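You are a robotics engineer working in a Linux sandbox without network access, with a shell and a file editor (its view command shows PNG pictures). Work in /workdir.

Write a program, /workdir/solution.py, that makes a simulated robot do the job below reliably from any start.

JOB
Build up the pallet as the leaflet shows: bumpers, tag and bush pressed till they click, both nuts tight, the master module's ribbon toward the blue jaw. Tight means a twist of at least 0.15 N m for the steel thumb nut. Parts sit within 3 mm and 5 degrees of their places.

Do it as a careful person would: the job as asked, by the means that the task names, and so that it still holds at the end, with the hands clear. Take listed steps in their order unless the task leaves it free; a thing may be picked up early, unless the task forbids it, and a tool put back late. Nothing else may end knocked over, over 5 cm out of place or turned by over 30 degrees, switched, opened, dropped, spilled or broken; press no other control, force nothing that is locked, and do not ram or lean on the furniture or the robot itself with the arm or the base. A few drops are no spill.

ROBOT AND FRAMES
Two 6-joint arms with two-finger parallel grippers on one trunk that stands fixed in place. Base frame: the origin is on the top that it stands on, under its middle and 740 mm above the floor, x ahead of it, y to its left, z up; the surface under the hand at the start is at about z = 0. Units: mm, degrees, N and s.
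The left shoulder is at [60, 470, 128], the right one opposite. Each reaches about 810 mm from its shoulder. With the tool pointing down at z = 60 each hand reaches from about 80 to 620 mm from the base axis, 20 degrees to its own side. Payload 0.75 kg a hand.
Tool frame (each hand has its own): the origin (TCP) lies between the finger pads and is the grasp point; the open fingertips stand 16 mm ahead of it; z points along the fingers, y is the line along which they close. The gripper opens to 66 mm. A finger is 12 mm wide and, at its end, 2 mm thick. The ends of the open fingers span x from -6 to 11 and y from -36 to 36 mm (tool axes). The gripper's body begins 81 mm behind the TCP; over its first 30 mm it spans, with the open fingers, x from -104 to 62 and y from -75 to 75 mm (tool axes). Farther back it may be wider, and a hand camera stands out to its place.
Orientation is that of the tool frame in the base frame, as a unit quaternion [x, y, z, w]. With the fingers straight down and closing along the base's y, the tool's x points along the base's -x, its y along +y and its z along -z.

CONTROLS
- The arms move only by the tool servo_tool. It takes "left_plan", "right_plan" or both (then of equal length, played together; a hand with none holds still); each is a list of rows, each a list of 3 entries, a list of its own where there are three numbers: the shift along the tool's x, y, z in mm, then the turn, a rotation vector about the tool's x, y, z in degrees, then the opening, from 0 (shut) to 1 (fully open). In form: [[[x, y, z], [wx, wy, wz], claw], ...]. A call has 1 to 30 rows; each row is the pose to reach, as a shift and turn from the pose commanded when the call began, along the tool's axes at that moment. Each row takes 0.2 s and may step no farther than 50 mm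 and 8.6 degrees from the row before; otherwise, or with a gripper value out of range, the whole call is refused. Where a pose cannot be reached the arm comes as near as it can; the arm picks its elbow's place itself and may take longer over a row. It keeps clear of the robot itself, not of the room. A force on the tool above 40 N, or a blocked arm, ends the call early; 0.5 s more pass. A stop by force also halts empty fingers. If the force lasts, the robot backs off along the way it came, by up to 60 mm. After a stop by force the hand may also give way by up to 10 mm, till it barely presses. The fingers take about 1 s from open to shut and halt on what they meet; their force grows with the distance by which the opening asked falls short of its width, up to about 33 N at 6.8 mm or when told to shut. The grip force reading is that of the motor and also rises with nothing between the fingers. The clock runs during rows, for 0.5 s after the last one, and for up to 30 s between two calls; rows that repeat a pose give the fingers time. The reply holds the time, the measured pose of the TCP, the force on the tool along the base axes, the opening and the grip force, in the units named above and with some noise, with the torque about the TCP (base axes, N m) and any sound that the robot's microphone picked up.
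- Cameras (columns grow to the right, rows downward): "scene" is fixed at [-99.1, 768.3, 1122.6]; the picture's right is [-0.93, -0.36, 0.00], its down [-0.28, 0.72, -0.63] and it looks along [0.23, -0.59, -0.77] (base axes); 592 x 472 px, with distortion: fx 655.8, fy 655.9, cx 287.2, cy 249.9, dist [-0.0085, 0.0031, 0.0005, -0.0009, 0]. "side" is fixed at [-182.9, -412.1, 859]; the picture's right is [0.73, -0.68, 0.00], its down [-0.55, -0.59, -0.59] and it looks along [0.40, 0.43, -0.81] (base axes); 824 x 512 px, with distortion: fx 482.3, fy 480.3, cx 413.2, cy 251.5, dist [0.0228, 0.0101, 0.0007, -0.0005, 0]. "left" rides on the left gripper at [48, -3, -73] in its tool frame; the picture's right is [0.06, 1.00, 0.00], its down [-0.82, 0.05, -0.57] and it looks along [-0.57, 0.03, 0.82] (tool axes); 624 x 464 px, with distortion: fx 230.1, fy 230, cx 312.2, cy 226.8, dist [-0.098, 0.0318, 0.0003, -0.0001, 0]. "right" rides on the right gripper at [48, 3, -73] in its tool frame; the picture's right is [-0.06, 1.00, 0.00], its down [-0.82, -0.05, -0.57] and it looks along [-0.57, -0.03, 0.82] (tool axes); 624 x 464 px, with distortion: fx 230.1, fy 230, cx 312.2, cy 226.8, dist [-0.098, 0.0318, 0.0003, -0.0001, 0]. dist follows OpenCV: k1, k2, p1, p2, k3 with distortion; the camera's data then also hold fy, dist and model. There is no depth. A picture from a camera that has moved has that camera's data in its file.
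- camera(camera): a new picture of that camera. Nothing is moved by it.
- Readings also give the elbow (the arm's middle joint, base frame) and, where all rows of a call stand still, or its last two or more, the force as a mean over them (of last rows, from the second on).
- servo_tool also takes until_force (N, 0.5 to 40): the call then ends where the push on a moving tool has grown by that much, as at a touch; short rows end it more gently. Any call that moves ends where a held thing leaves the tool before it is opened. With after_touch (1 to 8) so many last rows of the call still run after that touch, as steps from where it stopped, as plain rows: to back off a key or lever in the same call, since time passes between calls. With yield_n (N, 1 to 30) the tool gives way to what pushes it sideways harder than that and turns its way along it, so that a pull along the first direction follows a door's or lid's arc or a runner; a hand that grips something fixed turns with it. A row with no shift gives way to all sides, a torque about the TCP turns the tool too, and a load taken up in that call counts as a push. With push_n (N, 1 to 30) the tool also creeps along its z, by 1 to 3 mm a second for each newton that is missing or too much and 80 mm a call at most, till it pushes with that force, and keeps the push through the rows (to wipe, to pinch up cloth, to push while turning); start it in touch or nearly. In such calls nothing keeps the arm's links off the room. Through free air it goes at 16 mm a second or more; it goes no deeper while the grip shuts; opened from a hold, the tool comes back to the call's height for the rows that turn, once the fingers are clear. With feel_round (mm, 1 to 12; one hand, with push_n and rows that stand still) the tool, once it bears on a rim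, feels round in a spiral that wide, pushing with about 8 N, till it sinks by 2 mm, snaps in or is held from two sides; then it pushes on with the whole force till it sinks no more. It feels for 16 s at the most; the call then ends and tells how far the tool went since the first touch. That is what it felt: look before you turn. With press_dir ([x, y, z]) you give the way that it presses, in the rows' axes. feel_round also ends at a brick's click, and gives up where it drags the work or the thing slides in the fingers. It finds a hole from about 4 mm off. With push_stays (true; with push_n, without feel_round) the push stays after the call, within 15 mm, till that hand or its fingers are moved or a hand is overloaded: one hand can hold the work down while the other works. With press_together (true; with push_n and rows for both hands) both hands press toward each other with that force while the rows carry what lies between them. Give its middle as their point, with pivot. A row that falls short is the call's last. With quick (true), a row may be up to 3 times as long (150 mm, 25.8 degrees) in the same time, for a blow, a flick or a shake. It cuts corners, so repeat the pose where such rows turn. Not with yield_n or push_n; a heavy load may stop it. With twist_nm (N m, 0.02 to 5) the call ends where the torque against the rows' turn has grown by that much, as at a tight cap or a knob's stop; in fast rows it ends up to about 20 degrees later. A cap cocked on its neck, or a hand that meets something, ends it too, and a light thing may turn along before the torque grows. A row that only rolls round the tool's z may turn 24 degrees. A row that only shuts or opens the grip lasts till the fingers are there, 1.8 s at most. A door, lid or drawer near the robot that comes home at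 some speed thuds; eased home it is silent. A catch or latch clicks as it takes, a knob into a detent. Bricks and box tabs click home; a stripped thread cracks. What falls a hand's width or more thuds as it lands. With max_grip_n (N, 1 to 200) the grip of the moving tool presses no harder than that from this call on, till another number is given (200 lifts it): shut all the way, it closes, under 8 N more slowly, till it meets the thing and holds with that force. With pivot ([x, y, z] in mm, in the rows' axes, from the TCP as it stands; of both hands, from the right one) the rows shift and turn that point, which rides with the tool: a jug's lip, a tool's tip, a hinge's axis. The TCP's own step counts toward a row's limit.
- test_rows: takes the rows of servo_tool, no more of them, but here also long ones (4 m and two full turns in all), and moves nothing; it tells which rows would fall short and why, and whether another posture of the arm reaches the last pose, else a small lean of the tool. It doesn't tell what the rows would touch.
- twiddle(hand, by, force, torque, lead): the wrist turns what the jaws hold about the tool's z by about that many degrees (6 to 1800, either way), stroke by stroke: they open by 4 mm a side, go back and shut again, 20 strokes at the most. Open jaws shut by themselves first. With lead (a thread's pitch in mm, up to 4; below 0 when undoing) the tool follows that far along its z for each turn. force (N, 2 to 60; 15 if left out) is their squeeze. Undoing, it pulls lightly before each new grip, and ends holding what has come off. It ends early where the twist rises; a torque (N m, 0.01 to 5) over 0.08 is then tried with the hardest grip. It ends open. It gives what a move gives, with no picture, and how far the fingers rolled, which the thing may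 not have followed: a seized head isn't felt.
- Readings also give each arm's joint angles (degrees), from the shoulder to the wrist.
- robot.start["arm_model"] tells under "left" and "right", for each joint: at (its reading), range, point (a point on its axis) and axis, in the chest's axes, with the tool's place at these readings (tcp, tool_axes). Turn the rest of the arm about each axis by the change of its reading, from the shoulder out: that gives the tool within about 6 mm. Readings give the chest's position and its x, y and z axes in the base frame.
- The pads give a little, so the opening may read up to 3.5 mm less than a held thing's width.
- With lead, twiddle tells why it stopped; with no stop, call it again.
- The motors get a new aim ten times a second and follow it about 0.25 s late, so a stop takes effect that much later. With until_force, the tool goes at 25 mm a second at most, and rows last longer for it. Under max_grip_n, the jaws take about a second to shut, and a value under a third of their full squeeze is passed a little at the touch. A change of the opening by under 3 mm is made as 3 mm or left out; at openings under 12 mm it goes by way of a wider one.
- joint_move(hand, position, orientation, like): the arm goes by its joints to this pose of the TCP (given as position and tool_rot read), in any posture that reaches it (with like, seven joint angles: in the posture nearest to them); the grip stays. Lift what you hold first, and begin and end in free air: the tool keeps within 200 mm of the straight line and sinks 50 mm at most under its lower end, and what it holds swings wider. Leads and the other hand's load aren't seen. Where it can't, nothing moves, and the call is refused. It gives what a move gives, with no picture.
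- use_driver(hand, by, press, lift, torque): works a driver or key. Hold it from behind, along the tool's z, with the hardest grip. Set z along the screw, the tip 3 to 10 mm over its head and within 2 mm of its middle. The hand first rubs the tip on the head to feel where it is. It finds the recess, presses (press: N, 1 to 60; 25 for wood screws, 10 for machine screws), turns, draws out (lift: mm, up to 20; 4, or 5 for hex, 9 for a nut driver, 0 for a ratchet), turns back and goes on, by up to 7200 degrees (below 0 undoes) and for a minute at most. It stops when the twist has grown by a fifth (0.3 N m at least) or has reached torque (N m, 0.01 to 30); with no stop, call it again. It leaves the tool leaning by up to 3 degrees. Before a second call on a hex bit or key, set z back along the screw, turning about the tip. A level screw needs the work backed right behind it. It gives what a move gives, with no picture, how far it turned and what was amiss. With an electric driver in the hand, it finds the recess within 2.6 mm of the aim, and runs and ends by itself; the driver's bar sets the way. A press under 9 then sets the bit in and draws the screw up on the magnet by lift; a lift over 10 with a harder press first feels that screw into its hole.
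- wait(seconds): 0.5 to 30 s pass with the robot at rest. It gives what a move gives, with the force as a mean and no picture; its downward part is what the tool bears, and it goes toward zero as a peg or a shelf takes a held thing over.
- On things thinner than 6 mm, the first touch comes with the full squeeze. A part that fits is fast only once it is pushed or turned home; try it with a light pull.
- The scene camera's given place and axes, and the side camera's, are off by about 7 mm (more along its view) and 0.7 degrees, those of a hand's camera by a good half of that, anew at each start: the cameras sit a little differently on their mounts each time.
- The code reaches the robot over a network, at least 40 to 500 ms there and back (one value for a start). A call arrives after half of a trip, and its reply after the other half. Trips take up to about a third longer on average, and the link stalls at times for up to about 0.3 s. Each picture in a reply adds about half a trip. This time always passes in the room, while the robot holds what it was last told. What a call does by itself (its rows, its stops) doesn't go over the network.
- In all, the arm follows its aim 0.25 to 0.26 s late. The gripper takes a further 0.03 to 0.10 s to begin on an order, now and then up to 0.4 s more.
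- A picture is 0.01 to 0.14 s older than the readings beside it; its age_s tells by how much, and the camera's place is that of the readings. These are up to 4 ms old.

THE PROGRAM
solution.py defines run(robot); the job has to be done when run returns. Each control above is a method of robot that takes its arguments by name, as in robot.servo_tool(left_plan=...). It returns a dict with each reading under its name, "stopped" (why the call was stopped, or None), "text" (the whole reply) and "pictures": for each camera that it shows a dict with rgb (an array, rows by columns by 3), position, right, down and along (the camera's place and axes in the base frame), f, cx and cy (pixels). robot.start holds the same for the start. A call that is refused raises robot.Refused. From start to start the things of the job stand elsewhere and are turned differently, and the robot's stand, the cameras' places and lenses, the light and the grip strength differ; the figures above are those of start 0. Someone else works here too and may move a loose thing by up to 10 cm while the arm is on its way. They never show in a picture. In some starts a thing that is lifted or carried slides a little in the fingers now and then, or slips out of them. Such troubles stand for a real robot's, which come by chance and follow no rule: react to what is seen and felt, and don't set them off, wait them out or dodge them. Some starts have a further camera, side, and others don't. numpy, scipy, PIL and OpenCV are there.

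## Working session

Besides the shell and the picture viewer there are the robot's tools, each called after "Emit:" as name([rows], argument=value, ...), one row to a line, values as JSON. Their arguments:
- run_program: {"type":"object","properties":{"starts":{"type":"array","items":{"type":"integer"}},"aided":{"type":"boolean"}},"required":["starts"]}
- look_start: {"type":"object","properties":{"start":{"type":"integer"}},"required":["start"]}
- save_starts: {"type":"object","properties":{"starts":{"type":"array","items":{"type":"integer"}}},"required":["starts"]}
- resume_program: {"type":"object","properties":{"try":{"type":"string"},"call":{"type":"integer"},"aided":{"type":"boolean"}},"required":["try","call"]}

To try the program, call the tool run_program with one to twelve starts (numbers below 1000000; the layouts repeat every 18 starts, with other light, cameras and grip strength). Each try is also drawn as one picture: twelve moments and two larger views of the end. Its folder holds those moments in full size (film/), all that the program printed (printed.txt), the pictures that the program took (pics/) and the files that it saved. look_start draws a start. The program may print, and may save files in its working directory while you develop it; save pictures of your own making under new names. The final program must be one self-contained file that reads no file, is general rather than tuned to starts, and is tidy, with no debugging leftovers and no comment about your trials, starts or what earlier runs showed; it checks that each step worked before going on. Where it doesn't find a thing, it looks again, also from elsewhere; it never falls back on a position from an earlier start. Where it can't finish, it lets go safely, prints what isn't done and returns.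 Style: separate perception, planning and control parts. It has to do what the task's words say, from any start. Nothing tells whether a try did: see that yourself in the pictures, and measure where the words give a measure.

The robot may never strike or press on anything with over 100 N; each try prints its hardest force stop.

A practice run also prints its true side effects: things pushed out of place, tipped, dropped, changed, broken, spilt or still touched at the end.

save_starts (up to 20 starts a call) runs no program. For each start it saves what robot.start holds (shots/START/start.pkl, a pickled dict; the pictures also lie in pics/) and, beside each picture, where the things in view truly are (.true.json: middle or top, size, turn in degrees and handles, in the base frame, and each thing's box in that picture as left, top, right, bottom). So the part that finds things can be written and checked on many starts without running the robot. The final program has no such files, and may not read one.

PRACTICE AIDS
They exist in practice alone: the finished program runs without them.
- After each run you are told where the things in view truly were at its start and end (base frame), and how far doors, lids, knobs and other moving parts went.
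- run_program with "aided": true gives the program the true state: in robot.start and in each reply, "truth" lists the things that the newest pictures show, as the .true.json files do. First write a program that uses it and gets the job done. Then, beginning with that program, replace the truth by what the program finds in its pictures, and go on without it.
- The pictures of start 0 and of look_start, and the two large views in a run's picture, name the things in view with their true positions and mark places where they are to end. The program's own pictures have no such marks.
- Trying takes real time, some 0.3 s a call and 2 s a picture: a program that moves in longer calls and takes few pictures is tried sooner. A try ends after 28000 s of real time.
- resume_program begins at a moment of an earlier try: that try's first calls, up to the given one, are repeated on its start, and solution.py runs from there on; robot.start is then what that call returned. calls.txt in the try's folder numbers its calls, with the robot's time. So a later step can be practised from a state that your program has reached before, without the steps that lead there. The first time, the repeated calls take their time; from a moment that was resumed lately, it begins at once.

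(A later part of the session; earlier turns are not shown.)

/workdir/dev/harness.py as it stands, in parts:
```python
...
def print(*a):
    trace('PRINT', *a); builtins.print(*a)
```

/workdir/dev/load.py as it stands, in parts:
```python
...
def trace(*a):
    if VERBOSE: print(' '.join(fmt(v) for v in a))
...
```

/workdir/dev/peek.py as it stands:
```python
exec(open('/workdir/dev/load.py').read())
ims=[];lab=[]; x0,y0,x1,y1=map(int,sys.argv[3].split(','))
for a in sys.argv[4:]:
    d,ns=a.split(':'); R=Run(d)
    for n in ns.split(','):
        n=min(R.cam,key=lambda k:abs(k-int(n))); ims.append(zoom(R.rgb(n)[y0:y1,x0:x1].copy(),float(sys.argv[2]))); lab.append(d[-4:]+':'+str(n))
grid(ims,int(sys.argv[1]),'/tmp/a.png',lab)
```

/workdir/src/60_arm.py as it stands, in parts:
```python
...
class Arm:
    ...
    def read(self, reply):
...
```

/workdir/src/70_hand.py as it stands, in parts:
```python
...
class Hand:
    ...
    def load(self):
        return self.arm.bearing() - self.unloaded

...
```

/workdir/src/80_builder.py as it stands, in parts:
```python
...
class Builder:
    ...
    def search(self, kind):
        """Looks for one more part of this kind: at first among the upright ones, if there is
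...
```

Emit:
run_program(starts=[136,138,139,140,141,142,143,144], aided=true)

```text
start 136: the program ran to its end; ended at 1951 s after 1084 calls; force stops 0; side effects: none; picture: runs/048_start136/film.png
truly, at the start (base frame, mm): switch target middle [271.0, -140.0, 10.0], turned -11.0 degrees; spacer pillar middle [278.0, 423.0, 14.0], turned -97.0 degrees; spacer pillar middle [238.0, -302.0, 14.0], turned -101.0 degrees; nest plate middle [332.0, 346.0, 13.0], turned -97.0 degrees; nest insert middle [333.0, -168.0, 11.0], turned -101.0 degrees; jaw block middle [320.0, -237.0, 15.0], turned -101.0 degrees; master module middle [306.0, -302.0, 18.0], turned 79.0 degrees; lens sleeve middle [262.0, 294.0, 16.0], turned -97.0 degrees; corner bumper middle [214.0, 431.0, 11.0], turned -97.0 degrees; corner bumper middle [174.0, -289.0, 11.0], turned -101.0 degrees; corner bumper middle [207.0, 373.0, 11.0], turned -97.0 degrees; corner bumper middle [186.0, -232.0, 11.0], turned -101.0 degrees; steel thumb nut middle [271.0, 363.0, 12.0], turned -97.0 degrees; steel thumb nut middle [250.0, -243.0, 12.0], turned -101.0 degrees; data tag middle [199.0, 312.0, 11.0], turned -97.0 degrees; sleeve bush middle [198.0, -171.0, 11.0], turned -101.0 degrees
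truly, at the end (base frame, mm): switch target middle [165.0, 29.0, 20.0], turned -90.0 degrees; spacer pillar middle [222.0, -3.0, 24.0], turned -99.0 degrees; spacer pillar middle [224.0, 112.0, 24.0], turned 107.0 degrees; nest plate middle [223.0, 54.0, 42.0], turned -91.0 degrees; nest insert middle [222.0, 67.0, 49.0], turned -91.0 degrees; jaw block middle [223.0, 35.0, 52.0], turned -91.0 degrees; master module middle [222.0, 67.0, 66.0], turned -91.0 degrees; lens sleeve middle [281.0, 53.0, 29.0], turned -98.0 degrees; corner bumper middle [289.0, 119.0, 21.0], turned -52.0 degrees; corner bumper middle [288.0, -13.0, 21.0], turned -102.0 degrees; corner bumper middle [158.0, 121.0, 21.0], turned 36.0 degrees; corner bumper middle [156.0, -11.0, 21.0], turned -103.0 degrees; steel thumb nut middle [222.0, -4.0, 49.0], turned 115.0 degrees; steel thumb nut middle [223.0, 112.0, 49.0], turned 95.0 degrees; data tag middle [165.0, 81.0, 21.0], turned -112.0 degrees; sleeve bush middle [281.0, 53.0, 21.0], turned 165.0 degrees
Trying again: DROPPED sleeve bush
Trying again: the spacer pillar isn't where it was seen
Trying again: the nest plate isn't where it was seen
Trying again: DROPPED steel thumb nut
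Trying again: DROPPED steel thumb nut
Trying again: the steel thumb nut isn't where it was seen
Trying again: DROPPED master module
The pallet is built up.

start 138: the program ran to its end; ended at 1471 s after 882 calls; force stops 6, the hardest at 47 N; side effects: none; picture: runs/048_start138/film.png
truly, at the start (base frame, mm): switch target middle [312.0, -215.0, 10.0], turned -28.0 degrees; spacer pillar middle [243.0, 369.0, 14.0], turned -85.0 degrees; spacer pillar middle [235.0, -361.0, 14.0], turned -118.0 degrees; nest plate middle [312.0, 305.0, 13.0], turned -85.0 degrees; nest insert middle [364.0, -259.0, 11.0], turned -118.0 degrees; jaw block middle [332.0, -321.0, 15.0], turned -118.0 degrees; master module middle [301.0, -381.0, 18.0], turned 62.0 degrees; lens sleeve middle [254.0, 240.0, 16.0], turned -85.0 degrees; corner bumper middle [179.0, 364.0, 11.0], turned -85.0 degrees; corner bumper middle [178.0, -331.0, 11.0], turned -118.0 degrees; corner bumper middle [183.0, 306.0, 11.0], turned -85.0 degrees; corner bumper middle [205.0, -280.0, 11.0], turned -118.0 degrees; steel thumb nut middle [248.0, 309.0, 12.0], turned -85.0 degrees; steel thumb nut middle [263.0, -308.0, 12.0], turned -118.0 degrees; data tag middle [189.0, 244.0, 11.0], turned -85.0 degrees; sleeve bush middle [233.0, -225.0, 11.0], turned -118.0 degrees
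truly, at the end (base frame, mm): switch target middle [212.0, -15.0, 20.0], turned -91.0 degrees; spacer pillar middle [272.0, 67.0, 24.0], turned -86.0 degrees; spacer pillar middle [269.0, -48.0, 24.0], turned -119.0 degrees; nest plate middle [269.0, 10.0, 42.0], turned -91.0 degrees; nest insert middle [364.0, -259.0, 11.0], turned -118.0 degrees; jaw block middle [332.0, -321.0, 15.0], turned -118.0 degrees; master module middle [301.0, -381.0, 18.0], turned 62.0 degrees; lens sleeve middle [254.0, 240.0, 16.0], turned -85.0 degrees; corner bumper middle [205.0, 77.0, 21.0], turned 108.0 degrees; corner bumper middle [334.0, -58.0, 21.0], turned 167.0 degrees; corner bumper middle [337.0, 74.0, 21.0], turned -87.0 degrees; corner bumper middle [202.0, -55.0, 21.0], turned -90.0 degrees; steel thumb nut middle [271.0, 67.0, 49.0], turned -47.0 degrees; steel thumb nut middle [269.0, -49.0, 55.0], turned -167.0 degrees; data tag middle [212.0, 37.0, 21.0], turned -86.0 degrees; sleeve bush middle [328.0, 8.0, 21.0], turned 42.0 degrees
Trying again: DROPPED sleeve bush
Trying again: DROPPED steel thumb nut
Trying again: DROPPED steel thumb nut
Trying again: the arm was stopped by a force
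Trying again: the steel thumb nut isn't where it was seen
Trying again: the arm was stopped by a force
Trying again: the fingers didn't close on the steel thumb nut
Trying again: the steel thumb nut slipped out of the fingers
Trying again: the arm was stopped by a force
Trying again: the arm was stopped by a force
Trying again: the arm was stopped by a force
Trying again: the steel thumb nut at (58, 0) doesn't sit in its place
Giving up: too many setbacks
Not done: steel thumb nut at (58, 0), nest insert at (-11.75, 0), jaw block at (19.25, 0), master module at (-11.75, 0), lens sleeve at (0, 58)

start 139: the program ran to its end; ended at 1285 s after 786 calls; force stops 0; side effects: none; picture: runs/048_start139/film.png
truly, at the start (base frame, mm): switch target middle [154.0, -146.0, 10.0], turned 0.0 degrees; spacer pillar middle [240.0, 345.0, 14.0], turned -77.0 degrees; spacer pillar middle [154.0, -311.0, 14.0], turned -90.0 degrees; nest plate middle [317.0, 291.0, 13.0], turned -77.0 degrees; nest insert middle [221.0, -160.0, 11.0], turned -90.0 degrees; jaw block middle [221.0, -230.0, 15.0], turned -90.0 degrees; master module middle [221.0, -297.0, 18.0], turned 90.0 degrees; lens sleeve middle [269.0, 219.0, 16.0], turned -77.0 degrees; corner bumper middle [177.0, 331.0, 11.0], turned -77.0 degrees; corner bumper middle [89.0, -311.0, 11.0], turned -90.0 degrees; corner bumper middle [189.0, 275.0, 11.0], turned -77.0 degrees; corner bumper middle [89.0, -253.0, 11.0], turned -90.0 degrees; steel thumb nut middle [253.0, 287.0, 12.0], turned -77.0 degrees; steel thumb nut middle [154.0, -251.0, 12.0], turned -90.0 degrees; data tag middle [203.0, 214.0, 11.0], turned -77.0 degrees; sleeve bush middle [89.0, -191.0, 11.0], turned -90.0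 degrees
truly, at the end (base frame, mm): switch target middle [176.0, -11.0, 20.0], turned -95.0 degrees; spacer pillar middle [242.0, 67.0, 24.0], turned -84.0 degrees; spacer pillar middle [230.0, -49.0, 24.0], turned 174.0 degrees; nest plate middle [235.0, 9.0, 42.0], turned -96.0 degrees; nest insert middle [223.0, -160.0, 11.0], turned -90.0 degrees; jaw block middle [221.0, -230.0, 15.0], turned -90.0 degrees; master module middle [221.0, -297.0, 18.0], turned 90.0 degrees; lens sleeve middle [269.0, 219.0, 16.0], turned -77.0 degrees; corner bumper middle [308.0, 69.0, 21.0], turned -9.0 degrees; corner bumper middle [295.0, -63.0, 21.0], turned 144.0 degrees; corner bumper middle [176.0, 81.0, 21.0], turned -113.0 degrees; corner bumper middle [164.0, -50.0, 21.0], turned -95.0 degrees; steel thumb nut middle [235.0, 74.0, 55.0], turned -84.0 degrees; steel thumb nut middle [230.0, -49.0, 49.0], turned -114.0 degrees; data tag middle [180.0, 41.0, 21.0], turned -99.0 degrees; sleeve bush middle [293.0, 4.0, 21.0], turned -172.0 degrees
Trying again: DROPPED sleeve bush
Trying again: DROPPED steel thumb nut
Trying again: DROPPED steel thumb nut
Trying again: the steel thumb nut at (-58, 0) isn't tight
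Trying again: the steel thumb nut at (-58, 0) doesn't sit in its place
Giving up: a steel thumb nut is missing
Not done: steel thumb nut at (-58, 0), nest insert at (-11.75, 0), jaw block at (19.25, 0), master module at (-11.75, 0), lens sleeve at (0, 58)

start 140: the program ran to its end; ended at 1700 s after 1004 calls; force stops 0; side effects: none; picture: runs/048_start140/film.png
truly, at the start (base frame, mm): switch target middle [255.0, -123.0, 10.0], turned -31.0 degrees; spacer pillar middle [277.0, 466.0, 14.0], turned -97.0 degrees; spacer pillar middle [171.0, -265.0, 14.0], turned -121.0 degrees; nest plate middle [330.0, 389.0, 13.0], turned -97.0 degrees; nest insert middle [305.0, -170.0, 11.0], turned -121.0 degrees; jaw block middle [269.0, -230.0, 15.0], turned -121.0 degrees; master module middle [235.0, -288.0, 18.0], turned 59.0 degrees; lens sleeve middle [260.0, 337.0, 16.0], turned -97.0 degrees; corner bumper middle [212.0, 474.0, 11.0], turned -97.0 degrees; corner bumper middle [115.0, -232.0, 11.0], turned -121.0 degrees; corner bumper middle [205.0, 417.0, 11.0], turned -97.0 degrees; corner bumper middle [145.0, -182.0, 11.0], turned -121.0 degrees; steel thumb nut middle [269.0, 406.0, 12.0], turned -97.0 degrees; steel thumb nut middle [202.0, -213.0, 12.0], turned -121.0 degrees; data tag middle [197.0, 355.0, 11.0], turned -97.0 degrees; sleeve bush middle [176.0, -129.0, 11.0], turned -121.0 degrees
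truly, at the end (base frame, mm): switch target middle [214.0, 77.0, 20.0], turned -90.0 degrees; spacer pillar middle [271.0, 161.0, 24.0], turned -98.0 degrees; spacer pillar middle [272.0, 44.0, 24.0], turned -121.0 degrees; nest plate middle [272.0, 102.0, 42.0], turned -90.0 degrees; nest insert middle [272.0, 114.0, 49.0], turned 90.0 degrees; jaw block middle [272.0, 83.0, 52.0], turned 90.0 degrees; master module middle [273.0, 114.0, 66.0], turned -90.0 degrees; lens sleeve middle [330.0, 103.0, 29.0], turned -97.0 degrees; corner bumper middle [338.0, 169.0, 21.0], turned -66.0 degrees; corner bumper middle [206.0, 169.0, 21.0], turned -104.0 degrees; corner bumper middle [338.0, 37.0, 21.0], turned -114.0 degrees; corner bumper middle [206.0, 37.0, 21.0], turned -104.0 degrees; steel thumb nut middle [272.0, 161.0, 49.0], turned 42.0 degrees; steel thumb nut middle [272.0, 45.0, 49.0], turned -48.0 degrees; data tag middle [214.0, 129.0, 21.0], turned 142.0 degrees; sleeve bush middle [330.0, 103.0, 21.0], turned -75.0 degrees
Trying again: the corner bumper isn't where it was seen
Trying again: DROPPED sleeve bush
Trying again: DROPPED steel thumb nut
Trying again: DROPPED steel thumb nut
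Trying again: DROPPED master module
The pallet is built up.

start 141: the program ran to its end; ended at 1370 s after 887 calls; force stops 0; side effects: none; picture: runs/048_start141/film.png
truly, at the start (base frame, mm): switch target middle [249.0, -308.0, 10.0], turned 19.0 degrees; spacer pillar middle [197.0, 246.0, 14.0], turned -69.0 degrees; spacer pillar middle [301.0, -465.0, 14.0], turned -71.0 degrees; nest plate middle [281.0, 203.0, 13.0], turned -69.0 degrees; nest insert middle [317.0, -301.0, 11.0], turned -71.0 degrees; jaw block middle [339.0, -368.0, 15.0], turned -71.0 degrees; master module middle [361.0, -431.0, 18.0], turned 109.0 degrees; lens sleeve middle [244.0, 125.0, 16.0], turned -69.0 degrees; corner bumper middle [136.0, 223.0, 11.0], turned -69.0 degrees; corner bumper middle [240.0, -485.0, 11.0], turned -71.0 degrees; corner bumper middle [157.0, 169.0, 11.0], turned -69.0 degrees; corner bumper middle [221.0, -430.0, 11.0], turned -71.0 degrees; steel thumb nut middle [219.0, 190.0, 12.0], turned -69.0 degrees; steel thumb nut middle [282.0, -408.0, 12.0], turned -71.0 degrees; data tag middle [179.0, 111.0, 11.0], turned -69.0 degrees; sleeve bush middle [201.0, -372.0, 11.0], turned -71.0 degrees
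truly, at the end (base frame, mm): switch target middle [213.0, -129.0, 20.0], turned -91.0 degrees; spacer pillar middle [273.0, -46.0, 24.0], turned -69.0 degrees; spacer pillar middle [271.0, -162.0, 24.0], turned -73.0 degrees; nest plate middle [272.0, -104.0, 42.0], turned -91.0 degrees; nest insert middle [272.0, -92.0, 49.0], turned -91.0 degrees; jaw block middle [272.0, -124.0, 52.0], turned -91.0 degrees; master module middle [272.0, -92.0, 66.0], turned -91.0 degrees; lens sleeve middle [329.0, -105.0, 29.0], turned -161.0 degrees; corner bumper middle [339.0, -39.0, 21.0], turned -84.0 degrees; corner bumper middle [337.0, -171.0, 21.0], turned -88.0 degrees; corner bumper middle [205.0, -169.0, 21.0], turned -84.0 degrees; corner bumper middle [207.0, -37.0, 21.0], turned 32.0 degrees; steel thumb nut middle [273.0, -46.0, 49.0], turned -93.0 degrees; steel thumb nut middle [271.0, -162.0, 49.0], turned 58.0 degrees; data tag middle [214.0, -77.0, 21.0], turned -70.0 degrees; sleeve bush middle [330.0, -105.0, 21.0], turned 163.0 degrees
Trying again: DROPPED sleeve bush
Trying again: DROPPED steel thumb nut
Trying again: DROPPED steel thumb nut
Trying again: DROPPED master module
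The pallet is built up.

start 142: the program ran to its end; ended at 1512 s after 811 calls; force stops 0; side effects: none; picture: runs/048_start142/film.png
truly, at the start (base frame, mm): switch target middle [286.0, -202.0, 10.0], turned -2.0 degrees; spacer pillar middle [216.0, 290.0, 14.0], turned -115.0 degrees; spacer pillar middle [281.0, -367.0, 14.0], turned -92.0 degrees; nest plate middle [244.0, 200.0, 13.0], turned -115.0 degrees; nest insert middle [352.0, -218.0, 11.0], turned -92.0 degrees; jaw block middle [351.0, -288.0, 15.0], turned -92.0 degrees; master module middle [349.0, -355.0, 18.0], turned 88.0 degrees; lens sleeve middle [161.0, 172.0, 16.0], turned -115.0 degrees; corner bumper middle [157.0, 317.0, 11.0], turned -115.0 degrees; corner bumper middle [216.0, -365.0, 11.0], turned -92.0 degrees; corner bumper middle [132.0, 265.0, 11.0], turned -115.0 degrees; corner bumper middle [218.0, -307.0, 11.0], turned -92.0 degrees; steel thumb nut middle [191.0, 236.0, 12.0], turned -115.0 degrees; steel thumb nut middle [283.0, -307.0, 12.0], turned -92.0 degrees; data tag middle [106.0, 208.0, 11.0], turned -115.0 degrees; sleeve bush middle [220.0, -245.0, 11.0], turned -92.0 degrees
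truly, at the end (base frame, mm): switch target middle [166.0, -78.0, 20.0], turned -91.0 degrees; spacer pillar middle [223.0, -111.0, 24.0], turned 3.0 degrees; spacer pillar middle [225.0, 5.0, 24.0], turned -116.0 degrees; nest plate middle [224.0, -54.0, 42.0], turned -91.0 degrees; nest insert middle [225.0, -42.0, 49.0], turned 89.0 degrees; jaw block middle [224.0, -73.0, 52.0], turned -91.0 degrees; master module middle [225.0, -41.0, 66.0], turned -90.0 degrees; lens sleeve middle [281.0, -54.0, 29.0], turned -109.0 degrees; corner bumper middle [291.0, 12.0, 21.0], turned -42.0 degrees; corner bumper middle [289.0, -120.0, 21.0], turned -123.0 degrees; corner bumper middle [159.0, 13.0, 21.0], turned -117.0 degrees; corner bumper middle [157.0, -119.0, 21.0], turned -62.0 degrees; steel thumb nut middle [225.0, 5.0, 49.0], turned 2.0 degrees; steel thumb nut middle [223.0, -111.0, 49.0], turned 69.0 degrees; data tag middle [166.0, -27.0, 21.0], turned -117.0 degrees; sleeve bush middle [282.0, -54.0, 21.0], turned 102.0 degrees
Trying again: DROPPED sleeve bush
Trying again: the steel thumb nut isn't where it was seen
Trying again: DROPPED steel thumb nut
Trying again: DROPPED steel thumb nut
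Trying again: DROPPED master module
The pallet is built up.

start 143: the program ran to its end; ended at 2148 s after 1113 calls; force stops 0; side effects: none; picture: runs/048_start143/film.png
truly, at the start (base frame, mm): switch target middle [152.0, -156.0, 10.0], turned 20.0 degrees; spacer pillar middle [324.0, 420.0, 14.0], turned -118.0 degrees; spacer pillar middle [208.0, -311.0, 14.0], turned -70.0 degrees; nest plate middle [346.0, 328.0, 13.0], turned -118.0 degrees; nest insert middle [220.0, -148.0, 11.0], turned -70.0 degrees; jaw block middle [244.0, -213.0, 15.0], turned -70.0 degrees; master module middle [267.0, -276.0, 18.0], turned 110.0 degrees; lens sleeve middle [262.0, 305.0, 16.0], turned -118.0 degrees; corner bumper middle [267.0, 451.0, 11.0], turned -118.0 degrees; corner bumper middle [147.0, -334.0, 11.0], turned -70.0 degrees; corner bumper middle [239.0, 400.0, 11.0], turned -118.0 degrees; corner bumper middle [128.0, -279.0, 11.0], turned -70.0 degrees; steel thumb nut middle [296.0, 367.0, 12.0], turned -118.0 degrees; steel thumb nut middle [188.0, -255.0, 12.0], turned -70.0 degrees; data tag middle [210.0, 345.0, 11.0], turned -118.0 degrees; sleeve bush middle [106.0, -221.0, 11.0], turned -70.0 degrees
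truly, at the end (base frame, mm): switch target middle [215.0, 26.0, 20.0], turned 91.0 degrees; spacer pillar middle [271.0, 110.0, 24.0], turned -117.0 degrees; spacer pillar middle [273.0, -5.0, 24.0], turned -70.0 degrees; nest plate middle [272.0, 53.0, 42.0], turned -89.0 degrees; nest insert middle [272.0, 65.0, 49.0], turned -89.0 degrees; jaw block middle [273.0, 34.0, 52.0], turned -89.0 degrees; master module middle [273.0, 65.0, 66.0], turned -88.0 degrees; lens sleeve middle [330.0, 53.0, 29.0], turned -118.0 degrees; corner bumper middle [207.0, -15.0, 21.0], turned -120.0 degrees; corner bumper middle [205.0, 117.0, 21.0], turned 69.0 degrees; corner bumper middle [337.0, 120.0, 21.0], turned -119.0 degrees; corner bumper middle [339.0, -12.0, 21.0], turned -70.0 degrees; steel thumb nut middle [271.0, 110.0, 49.0], turned 166.0 degrees; steel thumb nut middle [273.0, -6.0, 49.0], turned 141.0 degrees; data tag middle [213.0, 77.0, 21.0], turned 153.0 degrees; sleeve bush middle [330.0, 53.0, 21.0], turned -42.0 degrees
Trying again: DROPPED sleeve bush
Trying again: DROPPED steel thumb nut
Trying again: DROPPED steel thumb nut
Trying again: DROPPED master module
The pallet is built up.

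start 144: the program ran to its end; ended at 1442 s after 865 calls; force stops 0; side effects: none; picture: runs/048_start144/film.png
truly, at the start (base frame, mm): switch target middle [201.0, -188.0, 10.0], turned 17.0 degrees; spacer pillar middle [269.0, 376.0, 14.0], turned -70.0 degrees; spacer pillar middle [249.0, -346.0, 14.0], turned -73.0 degrees; nest plate middle [352.0, 331.0, 13.0], turned -70.0 degrees; nest insert middle [269.0, -183.0, 11.0], turned -73.0 degrees; jaw block middle [290.0, -249.0, 15.0], turned -73.0 degrees; master module middle [310.0, -313.0, 18.0], turned 107.0 degrees; lens sleeve middle [313.0, 254.0, 16.0], turned -70.0 degrees; corner bumper middle [208.0, 354.0, 11.0], turned -70.0 degrees; corner bumper middle [187.0, -365.0, 11.0], turned -73.0 degrees; corner bumper middle [228.0, 299.0, 11.0], turned -70.0 degrees; corner bumper middle [170.0, -309.0, 11.0], turned -73.0 degrees; steel thumb nut middle [289.0, 320.0, 12.0], turned -70.0 degrees; steel thumb nut middle [232.0, -288.0, 12.0], turned -73.0 degrees; data tag middle [249.0, 241.0, 11.0], turned -70.0 degrees; sleeve bush middle [152.0, -250.0, 11.0], turned -73.0 degrees
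truly, at the end (base frame, mm): switch target middle [211.0, -25.0, 20.0], turned 90.0 degrees; spacer pillar middle [271.0, 58.0, 24.0], turned -74.0 degrees; spacer pillar middle [269.0, -57.0, 24.0], turned -75.0 degrees; nest plate middle [269.0, 1.0, 42.0], turned -91.0 degrees; nest insert middle [270.0, 13.0, 49.0], turned -91.0 degrees; jaw block middle [269.0, -19.0, 52.0], turned -91.0 degrees; master module middle [269.0, 13.0, 66.0], turned -91.0 degrees; lens sleeve middle [327.0, -1.0, 29.0], turned -73.0 degrees; corner bumper middle [336.0, 65.0, 21.0], turned -17.0 degrees; corner bumper middle [203.0, -65.0, 21.0], turned 121.0 degrees; corner bumper middle [204.0, 67.0, 21.0], turned -104.0 degrees; corner bumper middle [335.0, -67.0, 21.0], turned -121.0 degrees; steel thumb nut middle [270.0, 58.0, 49.0], turned 172.0 degrees; steel thumb nut middle [269.0, -58.0, 49.0], turned 174.0 degrees; data tag middle [212.0, 27.0, 21.0], turned -87.0 degrees; sleeve bush middle [328.0, -1.0, 21.0], turned -71.0 degrees
Trying again: the sleeve bush isn't where it was seen
Trying again: DROPPED sleeve bush
Trying again: DROPPED steel thumb nut
Trying again: DROPPED steel thumb nut
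Trying again: DROPPED master module
The pallet is built up.
```

```bash
cd /workdir; for s in 138 139; do echo "=== $s"; grep -E "DROP |EXAMINED|=====|PRINT|REPLY|TRUTH|on pallet" runs/048_start$s/trace.txt | grep -A70 "DROP steel" | cut -c1-170 | grep -v DROPPED | head -62; done
```

```text
=== 138
395 DROP steel thumb nut [272.3 -104.4 34.2] 43.96 72.67 180
407 EXAMINED steel thumb nut [199.0 -91.2 3.0] 90 truth (((200.00 -92.00 13.00) 90))
407 ===== left steel thumb nut at (-58, 0) [243.1 309.6 4.8] 13.90
419 DROP steel thumb nut [259.9 174.5 23.4] 40.67 72.98 180
428 EXAMINED steel thumb nut [269.8 186.7 3.0] 1 truth (((273.00 185.00 12.00) 0))
428 ===== left steel thumb nut at (-58, 0) [269.3 187.8 4.7] 15.06
452 TRUTH [1.2 -1.3] (48.00 63.00) 0 -76.00
452 ===== left finish steel thumb nut at (-58, 0)
503 REPLY servo_tool {'stopped': 'stopped in row 17 (left hand): the torque grew by the amount asked; the commanded pose is now the measured one'}
521 TRUTH [1.4 -1.3] (42.00 57.00) 0 -45.00
521 ===== right (relay [261.3 -308.4]) [199.7 -89.7 4.3] 113.78
544 REPLY servo_tool {'stopped': 'stopped in row 1 (right hand): the force on the tool passed its limit at 40 N (the readings are from after the stop); the commanded pose
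544 PRINT Trying again: the arm was stopped by a force
544 ===== right (relay [261.1 -308.4]) [199.3 -89.1 5.5] 120.08
550 PRINT Trying again: the steel thumb nut isn't where it was seen
559 EXAMINED steel thumb nut [200.8 -90.6 3.0] 89 truth (((200.00 -92.00 13.00) 90))
559 ===== right (relay [202.5 -279.5]) [199.7 -90.1 4.5] 127.49
580 REPLY servo_tool {'stopped': 'stopped in row 3 (right hand): the force on the tool passed its limit at 40 N (the readings are from after the stop); the commanded pose
580 PRINT Trying again: the arm was stopped by a force
580 ===== right (relay [202.5 -279.5]) [200.1 -90.8 4.1] 123.49
608 REPLY servo_tool {'stopped': 'stopped in row 1 (right hand): the force on the tool passed its limit at 43 N (the readings are from after the stop); the commanded pose
609 PRINT Trying again: the fingers didn't close on the steel thumb nut
621 EXAMINED steel thumb nut [207.1 -88.5 3.0] 89 truth (((208.00 -90.00 13.00) 90))
621 ===== right (relay [199.0 -279.5]) [207.3 -89.2 6.0] 120.32
640 REPLY servo_tool {'stopped': 'stopped in row 5 (right hand): the held thing left the tool; the commanded pose is now the measured one'}
640 PRINT Trying again: the steel thumb nut slipped out of the fingers
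648 EXAMINED steel thumb nut [220.2 -88.5 3.0] 89 truth (((220.00 -89.00 13.00) 90))
648 ===== right (relay [199.0 -279.5]) [218.4 -86.8 6.1] 125.92
657 REPLY servo_tool {'stopped': 'stopped in row 4 (right hand): the force on the tool passed its limit at 40 N (the readings are from after the stop); the commanded pose
657 PRINT Trying again: the arm was stopped by a force
657 ===== right (relay [199.0 -279.5]) [219.3 -87.2 5.3] 129.74
671 REPLY servo_tool {'stopped': 'stopped in row 1 (right hand): the force on the tool passed its limit at 47 N (the readings are from after the stop); the commanded pose
671 PRINT Trying again: the arm was stopped by a force
671 ===== right (relay [199.0 -279.5]) [219.2 -87.3 5.3] 129.45
688 REPLY servo_tool {'stopped': 'stopped in row 1 (right hand): the force on the tool passed its limit at 41 N (the readings are from after the stop); the commanded pose
688 PRINT Trying again: the arm was stopped by a force
688 ===== right (relay [199.0 -279.5]) [219.1 -87.5 5.6] 126.92
728 EXAMINED steel thumb nut [198.6 -279.8 3.0] 0 truth (((198.00 -281.00 12.00) 0))
728 ===== right steel thumb nut at (58, 0) [197.3 -278.7 2.0] 13.41
779 TRUTH [-1.0 -40.4] (0.00 15.00) 180 -127.00
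779 PRINT Trying again: the steel thumb nut at (58, 0) doesn't sit in its place
787 EXAMINED steel thumb nut [266.8 -86.0 3.0] 180 truth (((268.00 -88.00 8.00) 180))
787 ===== right (relay [197.2 -279.5]) [269.2 -87.3 3.2] 106.60
818 EXAMINED steel thumb nut [204.4 -279.2 3.0] 89 truth (((202.00 -280.00 17.00) 90))
818 ===== right (relay [202.7 -279.5]) [202.4 -279.0 8.3] 23.14
848 EXAMINED steel thumb nut [203.5 -279.8 3.0] 0 truth (((202.00 -280.00 12.00) 0))
848 ===== right steel thumb nut at (58, 0) [202.3 -278.6 2.2] 14.52
881 TRUTH [0.3 -1.6] (48.00 63.00) 0 -167.00
881 PRINT Giving up: too many setbacks
882 PRINT Not done: steel thumb nut at (58, 0), nest insert at (-11.75, 0), jaw block at (19.25, 0), master module at (-11.75, 0), lens sleeve at (0, 58)
=== 139
387 DROP steel thumb nut [179.9 -171.0 19.5] 35.74 73.38 180
396 EXAMINED steel thumb nut [176.7 -166.3 3.0] 39 truth (((182.00 -167.00 14.00) 37))
396 ===== left steel thumb nut at (-58, 0) [250.3 284.4 5.4] 14.98
408 DROP steel thumb nut [227.5 104.3 34.7] 42.74 70.08 180
417 EXAMINED steel thumb nut [197.6 90.3 3.0] 88 truth (((201.00 89.00 13.00) 90))
417 ===== right (relay [150.4 -250.0]) [176.3 -164.5 2.0] 48.04
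454 EXAMINED steel thumb nut [149.1 -250.4 3.0] 0 truth (((153.00 -251.00 12.00) 0))
454 ===== right steel thumb nut at (58, 0) [148.7 -249.7 2.7] 13.47
478 TRUTH [3.0 -0.5] (48.00 63.00) 0 -102.00
478 ===== right finish steel thumb nut at (58, 0)
529 REPLY servo_tool {'stopped': 'stopped in row 21 (right hand): the torque grew by the amount asked; the commanded pose is now the measured one'}
542 TRUTH [2.4 -0.1] (42.00 57.00) 0 -109.00
542 ===== left (relay [250.6 291.0]) [198.2 89.0 3.2] 107.38
590 EXAMINED steel thumb nut [251.8 292.9 3.0] 1 truth (((256.00 292.00 12.00) 0))
590 ===== left steel thumb nut at (-58, 0) [251.1 293.2 2.8] 13.65
644 TRUTH [-7.3 4.1] (40.00 62.00) 13 -51.00
644 ===== left finish steel thumb nut at (-58, 0)
661 TRUTH [-3.2 6.7] (39.00 71.00) 90 -84.00
661 PRINT Trying again: the steel thumb nut at (-58, 0) isn't tight
661 ===== left finish steel thumb nut at (-58, 0)
675 TRUTH [-3.3 6.7] (39.00 70.00) 90 -84.00
675 PRINT Trying again: the steel thumb nut at (-58, 0) doesn't sit in its place
685 EXAMINED steel thumb nut [232.5 74.0 42.0] False truth (((235.00 74.00 55.00) 90))
711 EXAMINED steel thumb nut [258.3 58.5 42.0] False truth 
785 on pallet steel thumb nut 
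785 PRINT Giving up: a steel thumb nut is missing
786 PRINT Not done: steel thumb nut at (-58, 0), nest insert at (-11.75, 0), jaw block at (19.25, 0), master module at (-11.75, 0), lens sleeve at (0, 58)
```

```bash
cd /workdir; awk '$1>=590 && $1<=646' runs/048_start139/trace.txt | cut -c1-150; OMP_NUM_THREADS=1 python3 dev/peek.py 3 1.6 170,60,430,260 048_start139:603,606,620,636,644,661
```

```text
590 identify mb nut [251.1 293.2 10.3] 1.24 -0.00 26 (84 80 79) (0.69 0.64 0.74) 31.58 round 0.62 hue 0.92
590 EXAMINED steel thumb nut [251.8 292.9 3.0] 1 truth (((256.00 292.00 12.00) 0))
590 STATE
590 ===== left steel thumb nut at (-58, 0) [251.1 293.2 2.8] 13.65
593 again steel thumb nut 0.51 82 [0.2 -0.6 2.7 -0.2 -0.5 -0.0]
595 again steel thumb nut 0.47 114 [-0.3 -0.5 -0.4 -0.5 -0.0 -0.0]
596   low [-0.2 -1.1 3.7 0.1] 0.00 7.25 
597   low [-0.4 -0.9 0.6 0.1] -0.61 6.66 
598   low [0.3 -0.0 -0.5 0.1] -1.77 6.76 
599 closed 24.40 [-0.8 -0.2 0.7 0.1 0.3 -0.1]
602 held (0.37 0.37) 123 [-0.2 0.5 1.8 -0.3 -0.9 0.0]
605 still 0.32 0.37
605   low [-0.4 -0.7 8.3 0.1] 0.00 9.02 
606   low [-0.6 -0.6 5.8 0.1] 3.52 9.01 
607   low [-0.6 -0.6 5.8 0.1] 7.51 10.74 
608   low [-0.6 -0.6 5.9 0.0] 7.41 10.49 
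609   low [-0.6 -0.6 5.8 0.0] 7.72 10.18 
609 seated mb nut [-0.6 -0.6 5.8]
615 still 0.31 0.37
615   low [-1.2 -1.4 5.7 -0.1] 0.00 9.77 
616   low [-1.3 -1.4 5.6 -0.1] 2.84 9.66 
617   low [-1.3 -1.4 5.6 -0.1] 1.82 9.64 
618   low [-1.3 -1.4 5.6 -0.1] 0.22 9.63 
619   low [-1.3 -1.4 5.6 -0.1] -0.51 9.62 
620   low [-1.3 -1.4 5.6 -0.1] -0.82 9.53 
621   low [-1.2 -1.4 5.6 -0.1] -2.30 9.52 
622   low [-1.2 -1.3 5.6 -0.0] -3.20 9.52 
623   low [-1.2 -1.3 5.5 -0.1] -5.36 9.42 
624   low [-1.4 -1.2 5.6 -0.2] -5.86 9.50 
625   low [-1.2 -0.4 5.5 -0.2] -6.40 9.33 
626   low [-1.2 -0.2 5.5 -0.2] -3.74 11.83 
627   low [-1.1 -0.3 5.5 -0.2] 0.26 14.31 
628   low [-1.1 -0.2 5.4 -0.1] 2.31 16.71 
629   low [-1.0 -0.2 5.4 -0.1] 6.79 19.03 
630   low [-1.0 -0.2 5.4 -0.0] 6.87 19.12 
631   low [-1.1 -0.1 5.3 -0.0] 4.96 19.13 
632   low [-1.0 -0.1 5.3 -0.0] 8.17 20.14 
632 seated mb nut [-1.0 -0.1 5.3]
639 still 0.12 0.37
639 held (0.43 0.51) 121 [-2.1 0.0 -1.7 -0.1 1.0 -0.0]
639 pallet left 0.07 190 3.75
639 pallet left 0.72 171 3.24
639   low [-14.4 -11.5 6.0 4.7] -0.00 9.42 
640   low [-9.0 -3.4 -0.8 -0.5] 0.24 2.51 
640 seated mb nut [-9.0 -3.4 -0.8]
641 rolled [-9.7 2.8 -0.9]
644 at seat ((0.15 102 [1.2 2.3 8.1 -1.2 2.6 0.0]) (0.90 71 [-4.2 -8.2 -0.9 13.0 1.9 -0.0]))
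644 TRUTH [-7.3 4.1] (40.00 62.00) 13 -51.00
644 STATE
644 ===== left finish steel thumb nut at (-58, 0)
```

View /tmp/a.png

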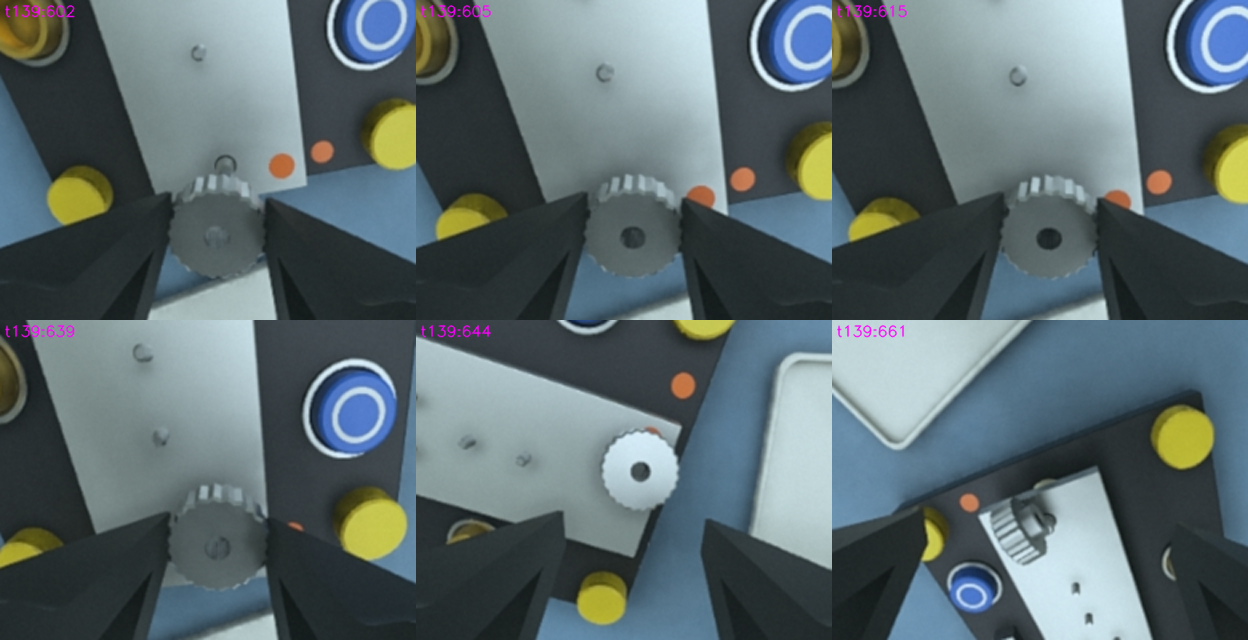

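```bash
cd /workdir; cat > /tmp/v5.py <<'E'
import glob,re,numpy as np
num=lambda s:[float(x) for x in re.findall(r'-?\d+\.\d+',s)]
rows=[]
for f in sorted(glob.glob('runs/04[0-8]_start*/trace.txt')+glob.glob('runs/03[89]_start*/trace.txt')):
    L=open(f).read().splitlines(); cur=None
    for l in L:
        if '=====' in l or 'PRINT' in l:
            if cur and cur['seated']: rows.append(cur)
            cur=dict(f=f[5:17],n=l.split()[0],again=[],held=[],seated=[],rolled=[],truth=None,z=num(l)[-2],first=[]) if re.search(r'(left|right) steel thumb nut at',l) else None
        elif cur:
            t=l.split(None,1)[1]
            if t.startswith('again'): cur['again'].append(num(t))
            elif t.startswith('closed'): cur['closed']=num(t)
            elif t.startswith('held'): cur['held'].append(num(t))
            elif t.startswith('seated'): cur['seated'].append(num(t))
            elif t.startswith('rolled'): cur['rolled'].append(num(t))
            elif t.startswith('TRUTH'): cur['truth']=t[6:]
            cur['end']=l.split()[0]
print(len(rows)); import collections; print(collections.Counter(len(r['seated']) for r in rows))
for r in rows:
    if len(r['seated'])>1 or r['seated'][0][2]>3.4:
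        print(r['f'],r['n'],'calls',int(r['end'])-int(r['n']),'z %.1f'%(r['z']+sum(a[3] for a in r['again'])),'cl',r['closed'][3],'held',[(h[0],h[1],h[4]) for h in r['held']],'short',[s[2] for s in r['seated']],'lat',[round(np.hypot(*s[:2]),1) for s in r['seated']],r['truth'])
s=np.array([r['seated'][-1][2] for r in rows]); print(np.histogram(s,np.arange(-2,7,.5)))
import pickle; pickle.dump(rows,open('/tmp/nutrows.pkl','wb'))
E
python3 /tmp/v5.py
```

```text
126
Counter({1: 119, 2: 4, 3: 3})
038_start49/ 362 calls 22 z 3.6 cl -0.2 held [(0.44, 0.46, -1.1)] short [3.6] lat [np.float64(0.9)] [2.1 -0.5] (48.00 63.00) 0 -109.00
038_start49/ 456 calls 24 z 5.7 cl 0.2 held [(0.45, 0.46, -0.7)] short [4.3] lat [np.float64(0.8)] [2.4 -0.4] (48.00 63.00) 0 -141.00
040_start62/ 523 calls 35 z 1.9 cl 0.8 held [(0.45, 0.47, 2.2), (0.56, 0.56, 2.8)] short [2.1, 2.7] lat [np.float64(1.3), np.float64(0.1)] [-0.0 -0.2] (48.00 63.00) 0 -86.00
040_start67/ 537 calls 26 z 4.8 cl 1.6 held [(0.47, 0.35, 1.0)] short [4.1] lat [np.float64(0.7)] [2.9 -0.3] (48.00 63.00) 0 -141.00
041_start69/ 555 calls 32 z 5.0 cl -0.6 held [(0.5, 0.53, -1.3)] short [3.7] lat [np.float64(0.4)] [-1.8 -0.0] (48.00 63.00) 0 -128.00
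041_start76/ 600 calls 30 z 5.4 cl 1.0 held [(0.58, 0.6, 0.4)] short [3.5] lat [np.float64(0.4)] [1.1 -1.2] (48.00 63.00) 0 -162.00
045_start120 379 calls 37 z 1.8 cl 0.0 held [(0.6, 0.59, 1.2), (0.6, 0.62, 1.3)] short [2.1, 2.1] lat [np.float64(1.8), np.float64(0.2)] [0.2 -1.8] (48.00 63.00) 0 -138.00
045_start121 457 calls 25 z 5.6 cl 0.8 held [(0.55, 0.55, 0.2)] short [4.4] lat [np.float64(0.5)] [2.7 -0.6] (48.00 63.00) 0 -139.00
045_start123 541 calls 24 z 8.1 cl 0.4 held [(0.47, 0.54, -3.0)] short [3.8] lat [np.float64(0.2)] [-1.6 -0.1] (48.00 63.00) 0 -122.00
045_start208 452 calls 46 z 4.5 cl 0.5 held [(0.61, 0.63, -0.7), (0.59, 0.62, -0.8)] short [2.9, 2.9, 3.2] lat [np.float64(1.4), np.float64(1.5), np.float64(0.9)] [-3.9 -3.2] (48.00 63.00) 0 -163.00
046_start130 793 calls 23 z 7.1 cl -0.1 held [(0.43, 0.45, -1.9)] short [3.6] lat [np.float64(0.3)] [1.4 -1.3] (48.00 63.00) 0 -157.00
048_start138 728 calls 51 z 2.4 cl -0.1 held [(0.51, 0.51, 1.0)] short [4.5, 4.7, 4.5] lat [np.float64(0.4), np.float64(0.2), np.float64(0.9)] [-1.0 -40.4] (0.00 15.00) 180 -127.00
048_start138 848 calls 33 z 2.3 cl 0.3 held [(0.52, 0.52, 1.6), (0.53, 0.54, 1.4)] short [2.7, 2.5] lat [np.float64(1.5), np.float64(0.4)] [0.3 -1.6] (48.00 63.00) 0 -167.00
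048_start139 590 calls 54 z 5.1 cl 0.7 held [(0.37, 0.37, 1.8), (0.43, 0.51, -1.7)] short [5.8, 5.3, -0.8] lat [np.float64(0.8), np.float64(1.0), np.float64(9.6)] [-7.3 4.1] (40.00 62.00) 13 -51.00
048_start140 642 calls 24 z 8.1 cl 0.6 held [(0.52, 0.56, -1.4)] short [3.6] lat [np.float64(0.1)] [-3.8 2.4] (48.00 63.00) 0 10.00
048_start141 634 calls 23 z 7.7 cl 1.0 held [(0.47, 0.52, -1.1)] short [4.5] lat [np.float64(0.5)] [-2.2 -0.6] (48.00 63.00) 0 -125.00
048_start144 466 calls 36 z 4.2 cl 0.6 held [(0.49, 0.49, 0.9)] short [2.9, 2.9] lat [np.float64(1.4), np.float64(0.3)] [1.7 -0.2] (48.00 63.00) 0 -179.00
(array([ 0,  0,  1,  0,  1,  0,  3, 29, 38, 35,  8,  6,  3,  2,  0,  0,  0]), array([-2. , -1.5, -1. , -0.5,  0. ,  0.5,  1. ,  1.5,  2. ,  2.5,  3. ,
        3.5,  4. ,  4.5,  5. ,  5.5,  6. ,  6.5]))
```

```bash
cd /workdir; python3 - <<'E'
import pickle,numpy as np
rows=pickle.load(open('/tmp/nutrows.pkl','rb'))
rows=[r for r in rows if r['truth'] and '(48' in r['truth']]
s=np.array([r['seated'][-1][2] for r in rows]); z=np.array([r['z']+sum(a[3] for a in r['again']) for r in rows]); h=np.array([r['held'][-1][4] for r in rows]); c=np.array([r['closed'][3] for r in rows]); hx=np.array([r['held'][-1][2] for r in rows])
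A=np.c_[np.ones(len(s)),z-4,h,c]; co=np.linalg.lstsq(A,s,rcond=None)[0]; print(co,s.std(),(s-A@co).std(),z.std(),h.std(),np.corrcoef(z,h)[0,1])
print([ (r['f'],r['n'],len(r['rolled'])) for r in rows if len(r['rolled'])>1])
d=np.array([r['rolled'][-1][2]-r['seated'][-1][2] for r in rows]); print(np.percentile(d,[0,5,25,50,75,95,100]))
lat=np.array([np.hypot(*r['seated'][-1][:2]) for r in rows]); print(np.percentile(lat,[0,25,50,75,95,100]))
E
sed -n '/^class Shape/,/^class Chain/p' src/10_geometry.py | grep -n "def "; cat src/20_models.py
```

```text
[ 2.62634394  0.1699888  -0.15179552  0.29168174] 0.6475210384798143 0.45667110949802125 1.9648551331744084 1.3516851261602683 -0.6690180753523405
[]
[-1.1 -0.6 -0.3 -0.2 -0.1  0.   0.2]
[0.         0.2236068  0.36055513 0.63638398 0.9486833  1.64924225]
5:    def __init__(self, contrast=9.0):
10:    def line(self, a, b):
14:    def circle(self, x, y, z, radius):
18:    def rectangle(self, x, y, z, length, width):
25:    def hull(self, points):
29:    def drum(self, x, y, bottom, top, radius, edges="top side foot"):
39:    def block(self, x, y, bottom, top, length, width, edges="top side foot"):
51:    def add(self, other, placed):
53:        def moved(x, y):
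63:    def edge_points(self, eye, pitch):
90:    def hides(self, points, eye, margin):
113:    def clearance(self, points):
125:def clearance(points, things, within=320):


# ======================================================================================
# What is known beforehand: the gripper, the pallet and the parts (mm)
# ======================================================================================

DOWN = pose(rotation=np.diag([-1.0, 1.0, -1.0]))
FULL_OPENING = 66.0
TIP_Z = 16.0        # the fingertips along the tool's z
TIP_X = 3.4         # the middle of their ends along the tool's x


def hand_pose(position, yaw, lean=(0, 0, 0)):
    """The tool pointing down, then leant about the base's axes. At yaw 0 its camera looks
    ahead."""
    return pose(position, turn(lean) @ turn((0, 0, yaw))) @ DOWN


def gripper_shape(opening):
    shape = Shape()
    for side in (1, -1):
        def at(x, y, z):
            return x, side * (opening / 2 + y), z
        shape.line(at(8.35, 2.02, 16), at(15.55, 17.79, -20))
        shape.line(at(8.35, -0.08, 16), at(-1.44, -0.08, 16))
        shape.line(at(-1.44, -0.08, 16), at(-21.62, 5.6, -39))
        shape.hull([at(x, y, 16) for x in (8.35, -1.44) for y in (0, 2)]
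                   + [at(x, y, -45) for x in (20.5, -23.8) for y in (6.2, 28.7)])
        shape.hull([at(x, y, -31) for x in (18.5, -20) for y in (4.8, 24)]
                   + [at(x, y, z) for x in (26.5, -35) for y in (6, 42) for z in (-38, -100)])
    return shape


TRAY = 3.0          # between the table's top and the floor of a tray
TRAY_RIM = 14.0
DECK = 14.0         # the pallet's top
MAST = Shape().drum(0, 0, 0, 58, 53).drum(0, 0, 58, 900, 36)      # the robot's trunk


def pallet_shape():
    shape = Shape().block(0, 0, 2, DECK - 0.8, 159.6, 159.6)
    for i in (1, -1):
        for j in (1, -1):
            shape.drum(66 * i, 66 * j, DECK, 22, 4, "").circle(66 * i, 66 * j, 23, 2.9)
        shape.drum(58 * i, 0, DECK, 43, 3, "").drum(58 * i, 0, 43, 48.5, 3, "side")
        shape.circle(58 * i, 0, 49.3, 2.7)
    for x in (17, 35):
        shape.drum(x, -58, DECK, 21.5, 2, "").circle(x, -58, 23, 1.15)
    shape.drum(-26, -58, DECK, 17.9, 15.3, "top").drum(0, 58, DECK, 17.9, 14.35, "top")
    return shape.circle(-70, -38, DECK + 0.1, 4.5)
```

```bash
cd /workdir; cat > /tmp/v6.py <<'E'
exec(open('/workdir/dev/load.py').read())
import re
num=lambda s:[float(x) for x in re.findall(r'-?\d+\.\d+',s)]
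out=[]
for d in sorted(glob.glob('runs/04[0-8]_start*')+glob.glob('runs/03[89]_start*')):
    if not os.path.exists(d+'/trace.txt') or not os.path.exists(d+'/log.pkl'): continue
    L=open(d+'/trace.txt').read().splitlines(); log=None
    for i,l in enumerate(L):
        if '=====' in l: side=l.split()[2]
        if ' rolled ' in l and any('(48.00' in x for x in L[i:i+6]):
            log=log or {e['n']:e for e in pickle.load(open(d+'/log.pkl','rb'))}
            prev=[x for x in L[i-2:i] if 'seated' in x][-1]; n=int(prev.split()[0]); m=np.array(num(prev)); r=log[n]['reply']
            Rm=Rotation.from_quat(r[side+'_tool_rot']).as_matrix()
            out.append(np.r_[(Rm.T@np.r_[m[:2],0])[:2],m[2]])
o=np.array(out); print(len(o),o.mean(0),o.std(0)); print(np.corrcoef(o.T)); print(np.polyfit(o[:,2],o[:,0],1)); print(o[o[:,2]>3.3])
E
OMP_NUM_THREADS=1 timeout 550 python3 /tmp/v6.py
```

```text
123 [-0.11  0.03  2.39] [0.44 0.32 0.65]
[[1.   0.07 0.42]
 [0.07 1.   0.14]
 [0.42 0.14 1.  ]]
[ 0.28 -0.79]
[[ 0.85 -0.02  3.6 ]
 [ 0.64  0.49  4.3 ]
 [ 0.08  0.29  3.4 ]
 [ 0.37  0.6   4.1 ]
 [ 0.34  0.12  3.7 ]
 [ 0.28  0.23  3.5 ]
 [ 0.54 -0.01  4.4 ]
 [ 0.19 -0.05  3.8 ]
 [ 0.31  0.02  3.6 ]
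 [-0.11 -0.09  3.6 ]
 [ 0.45 -0.23  4.5 ]]
```

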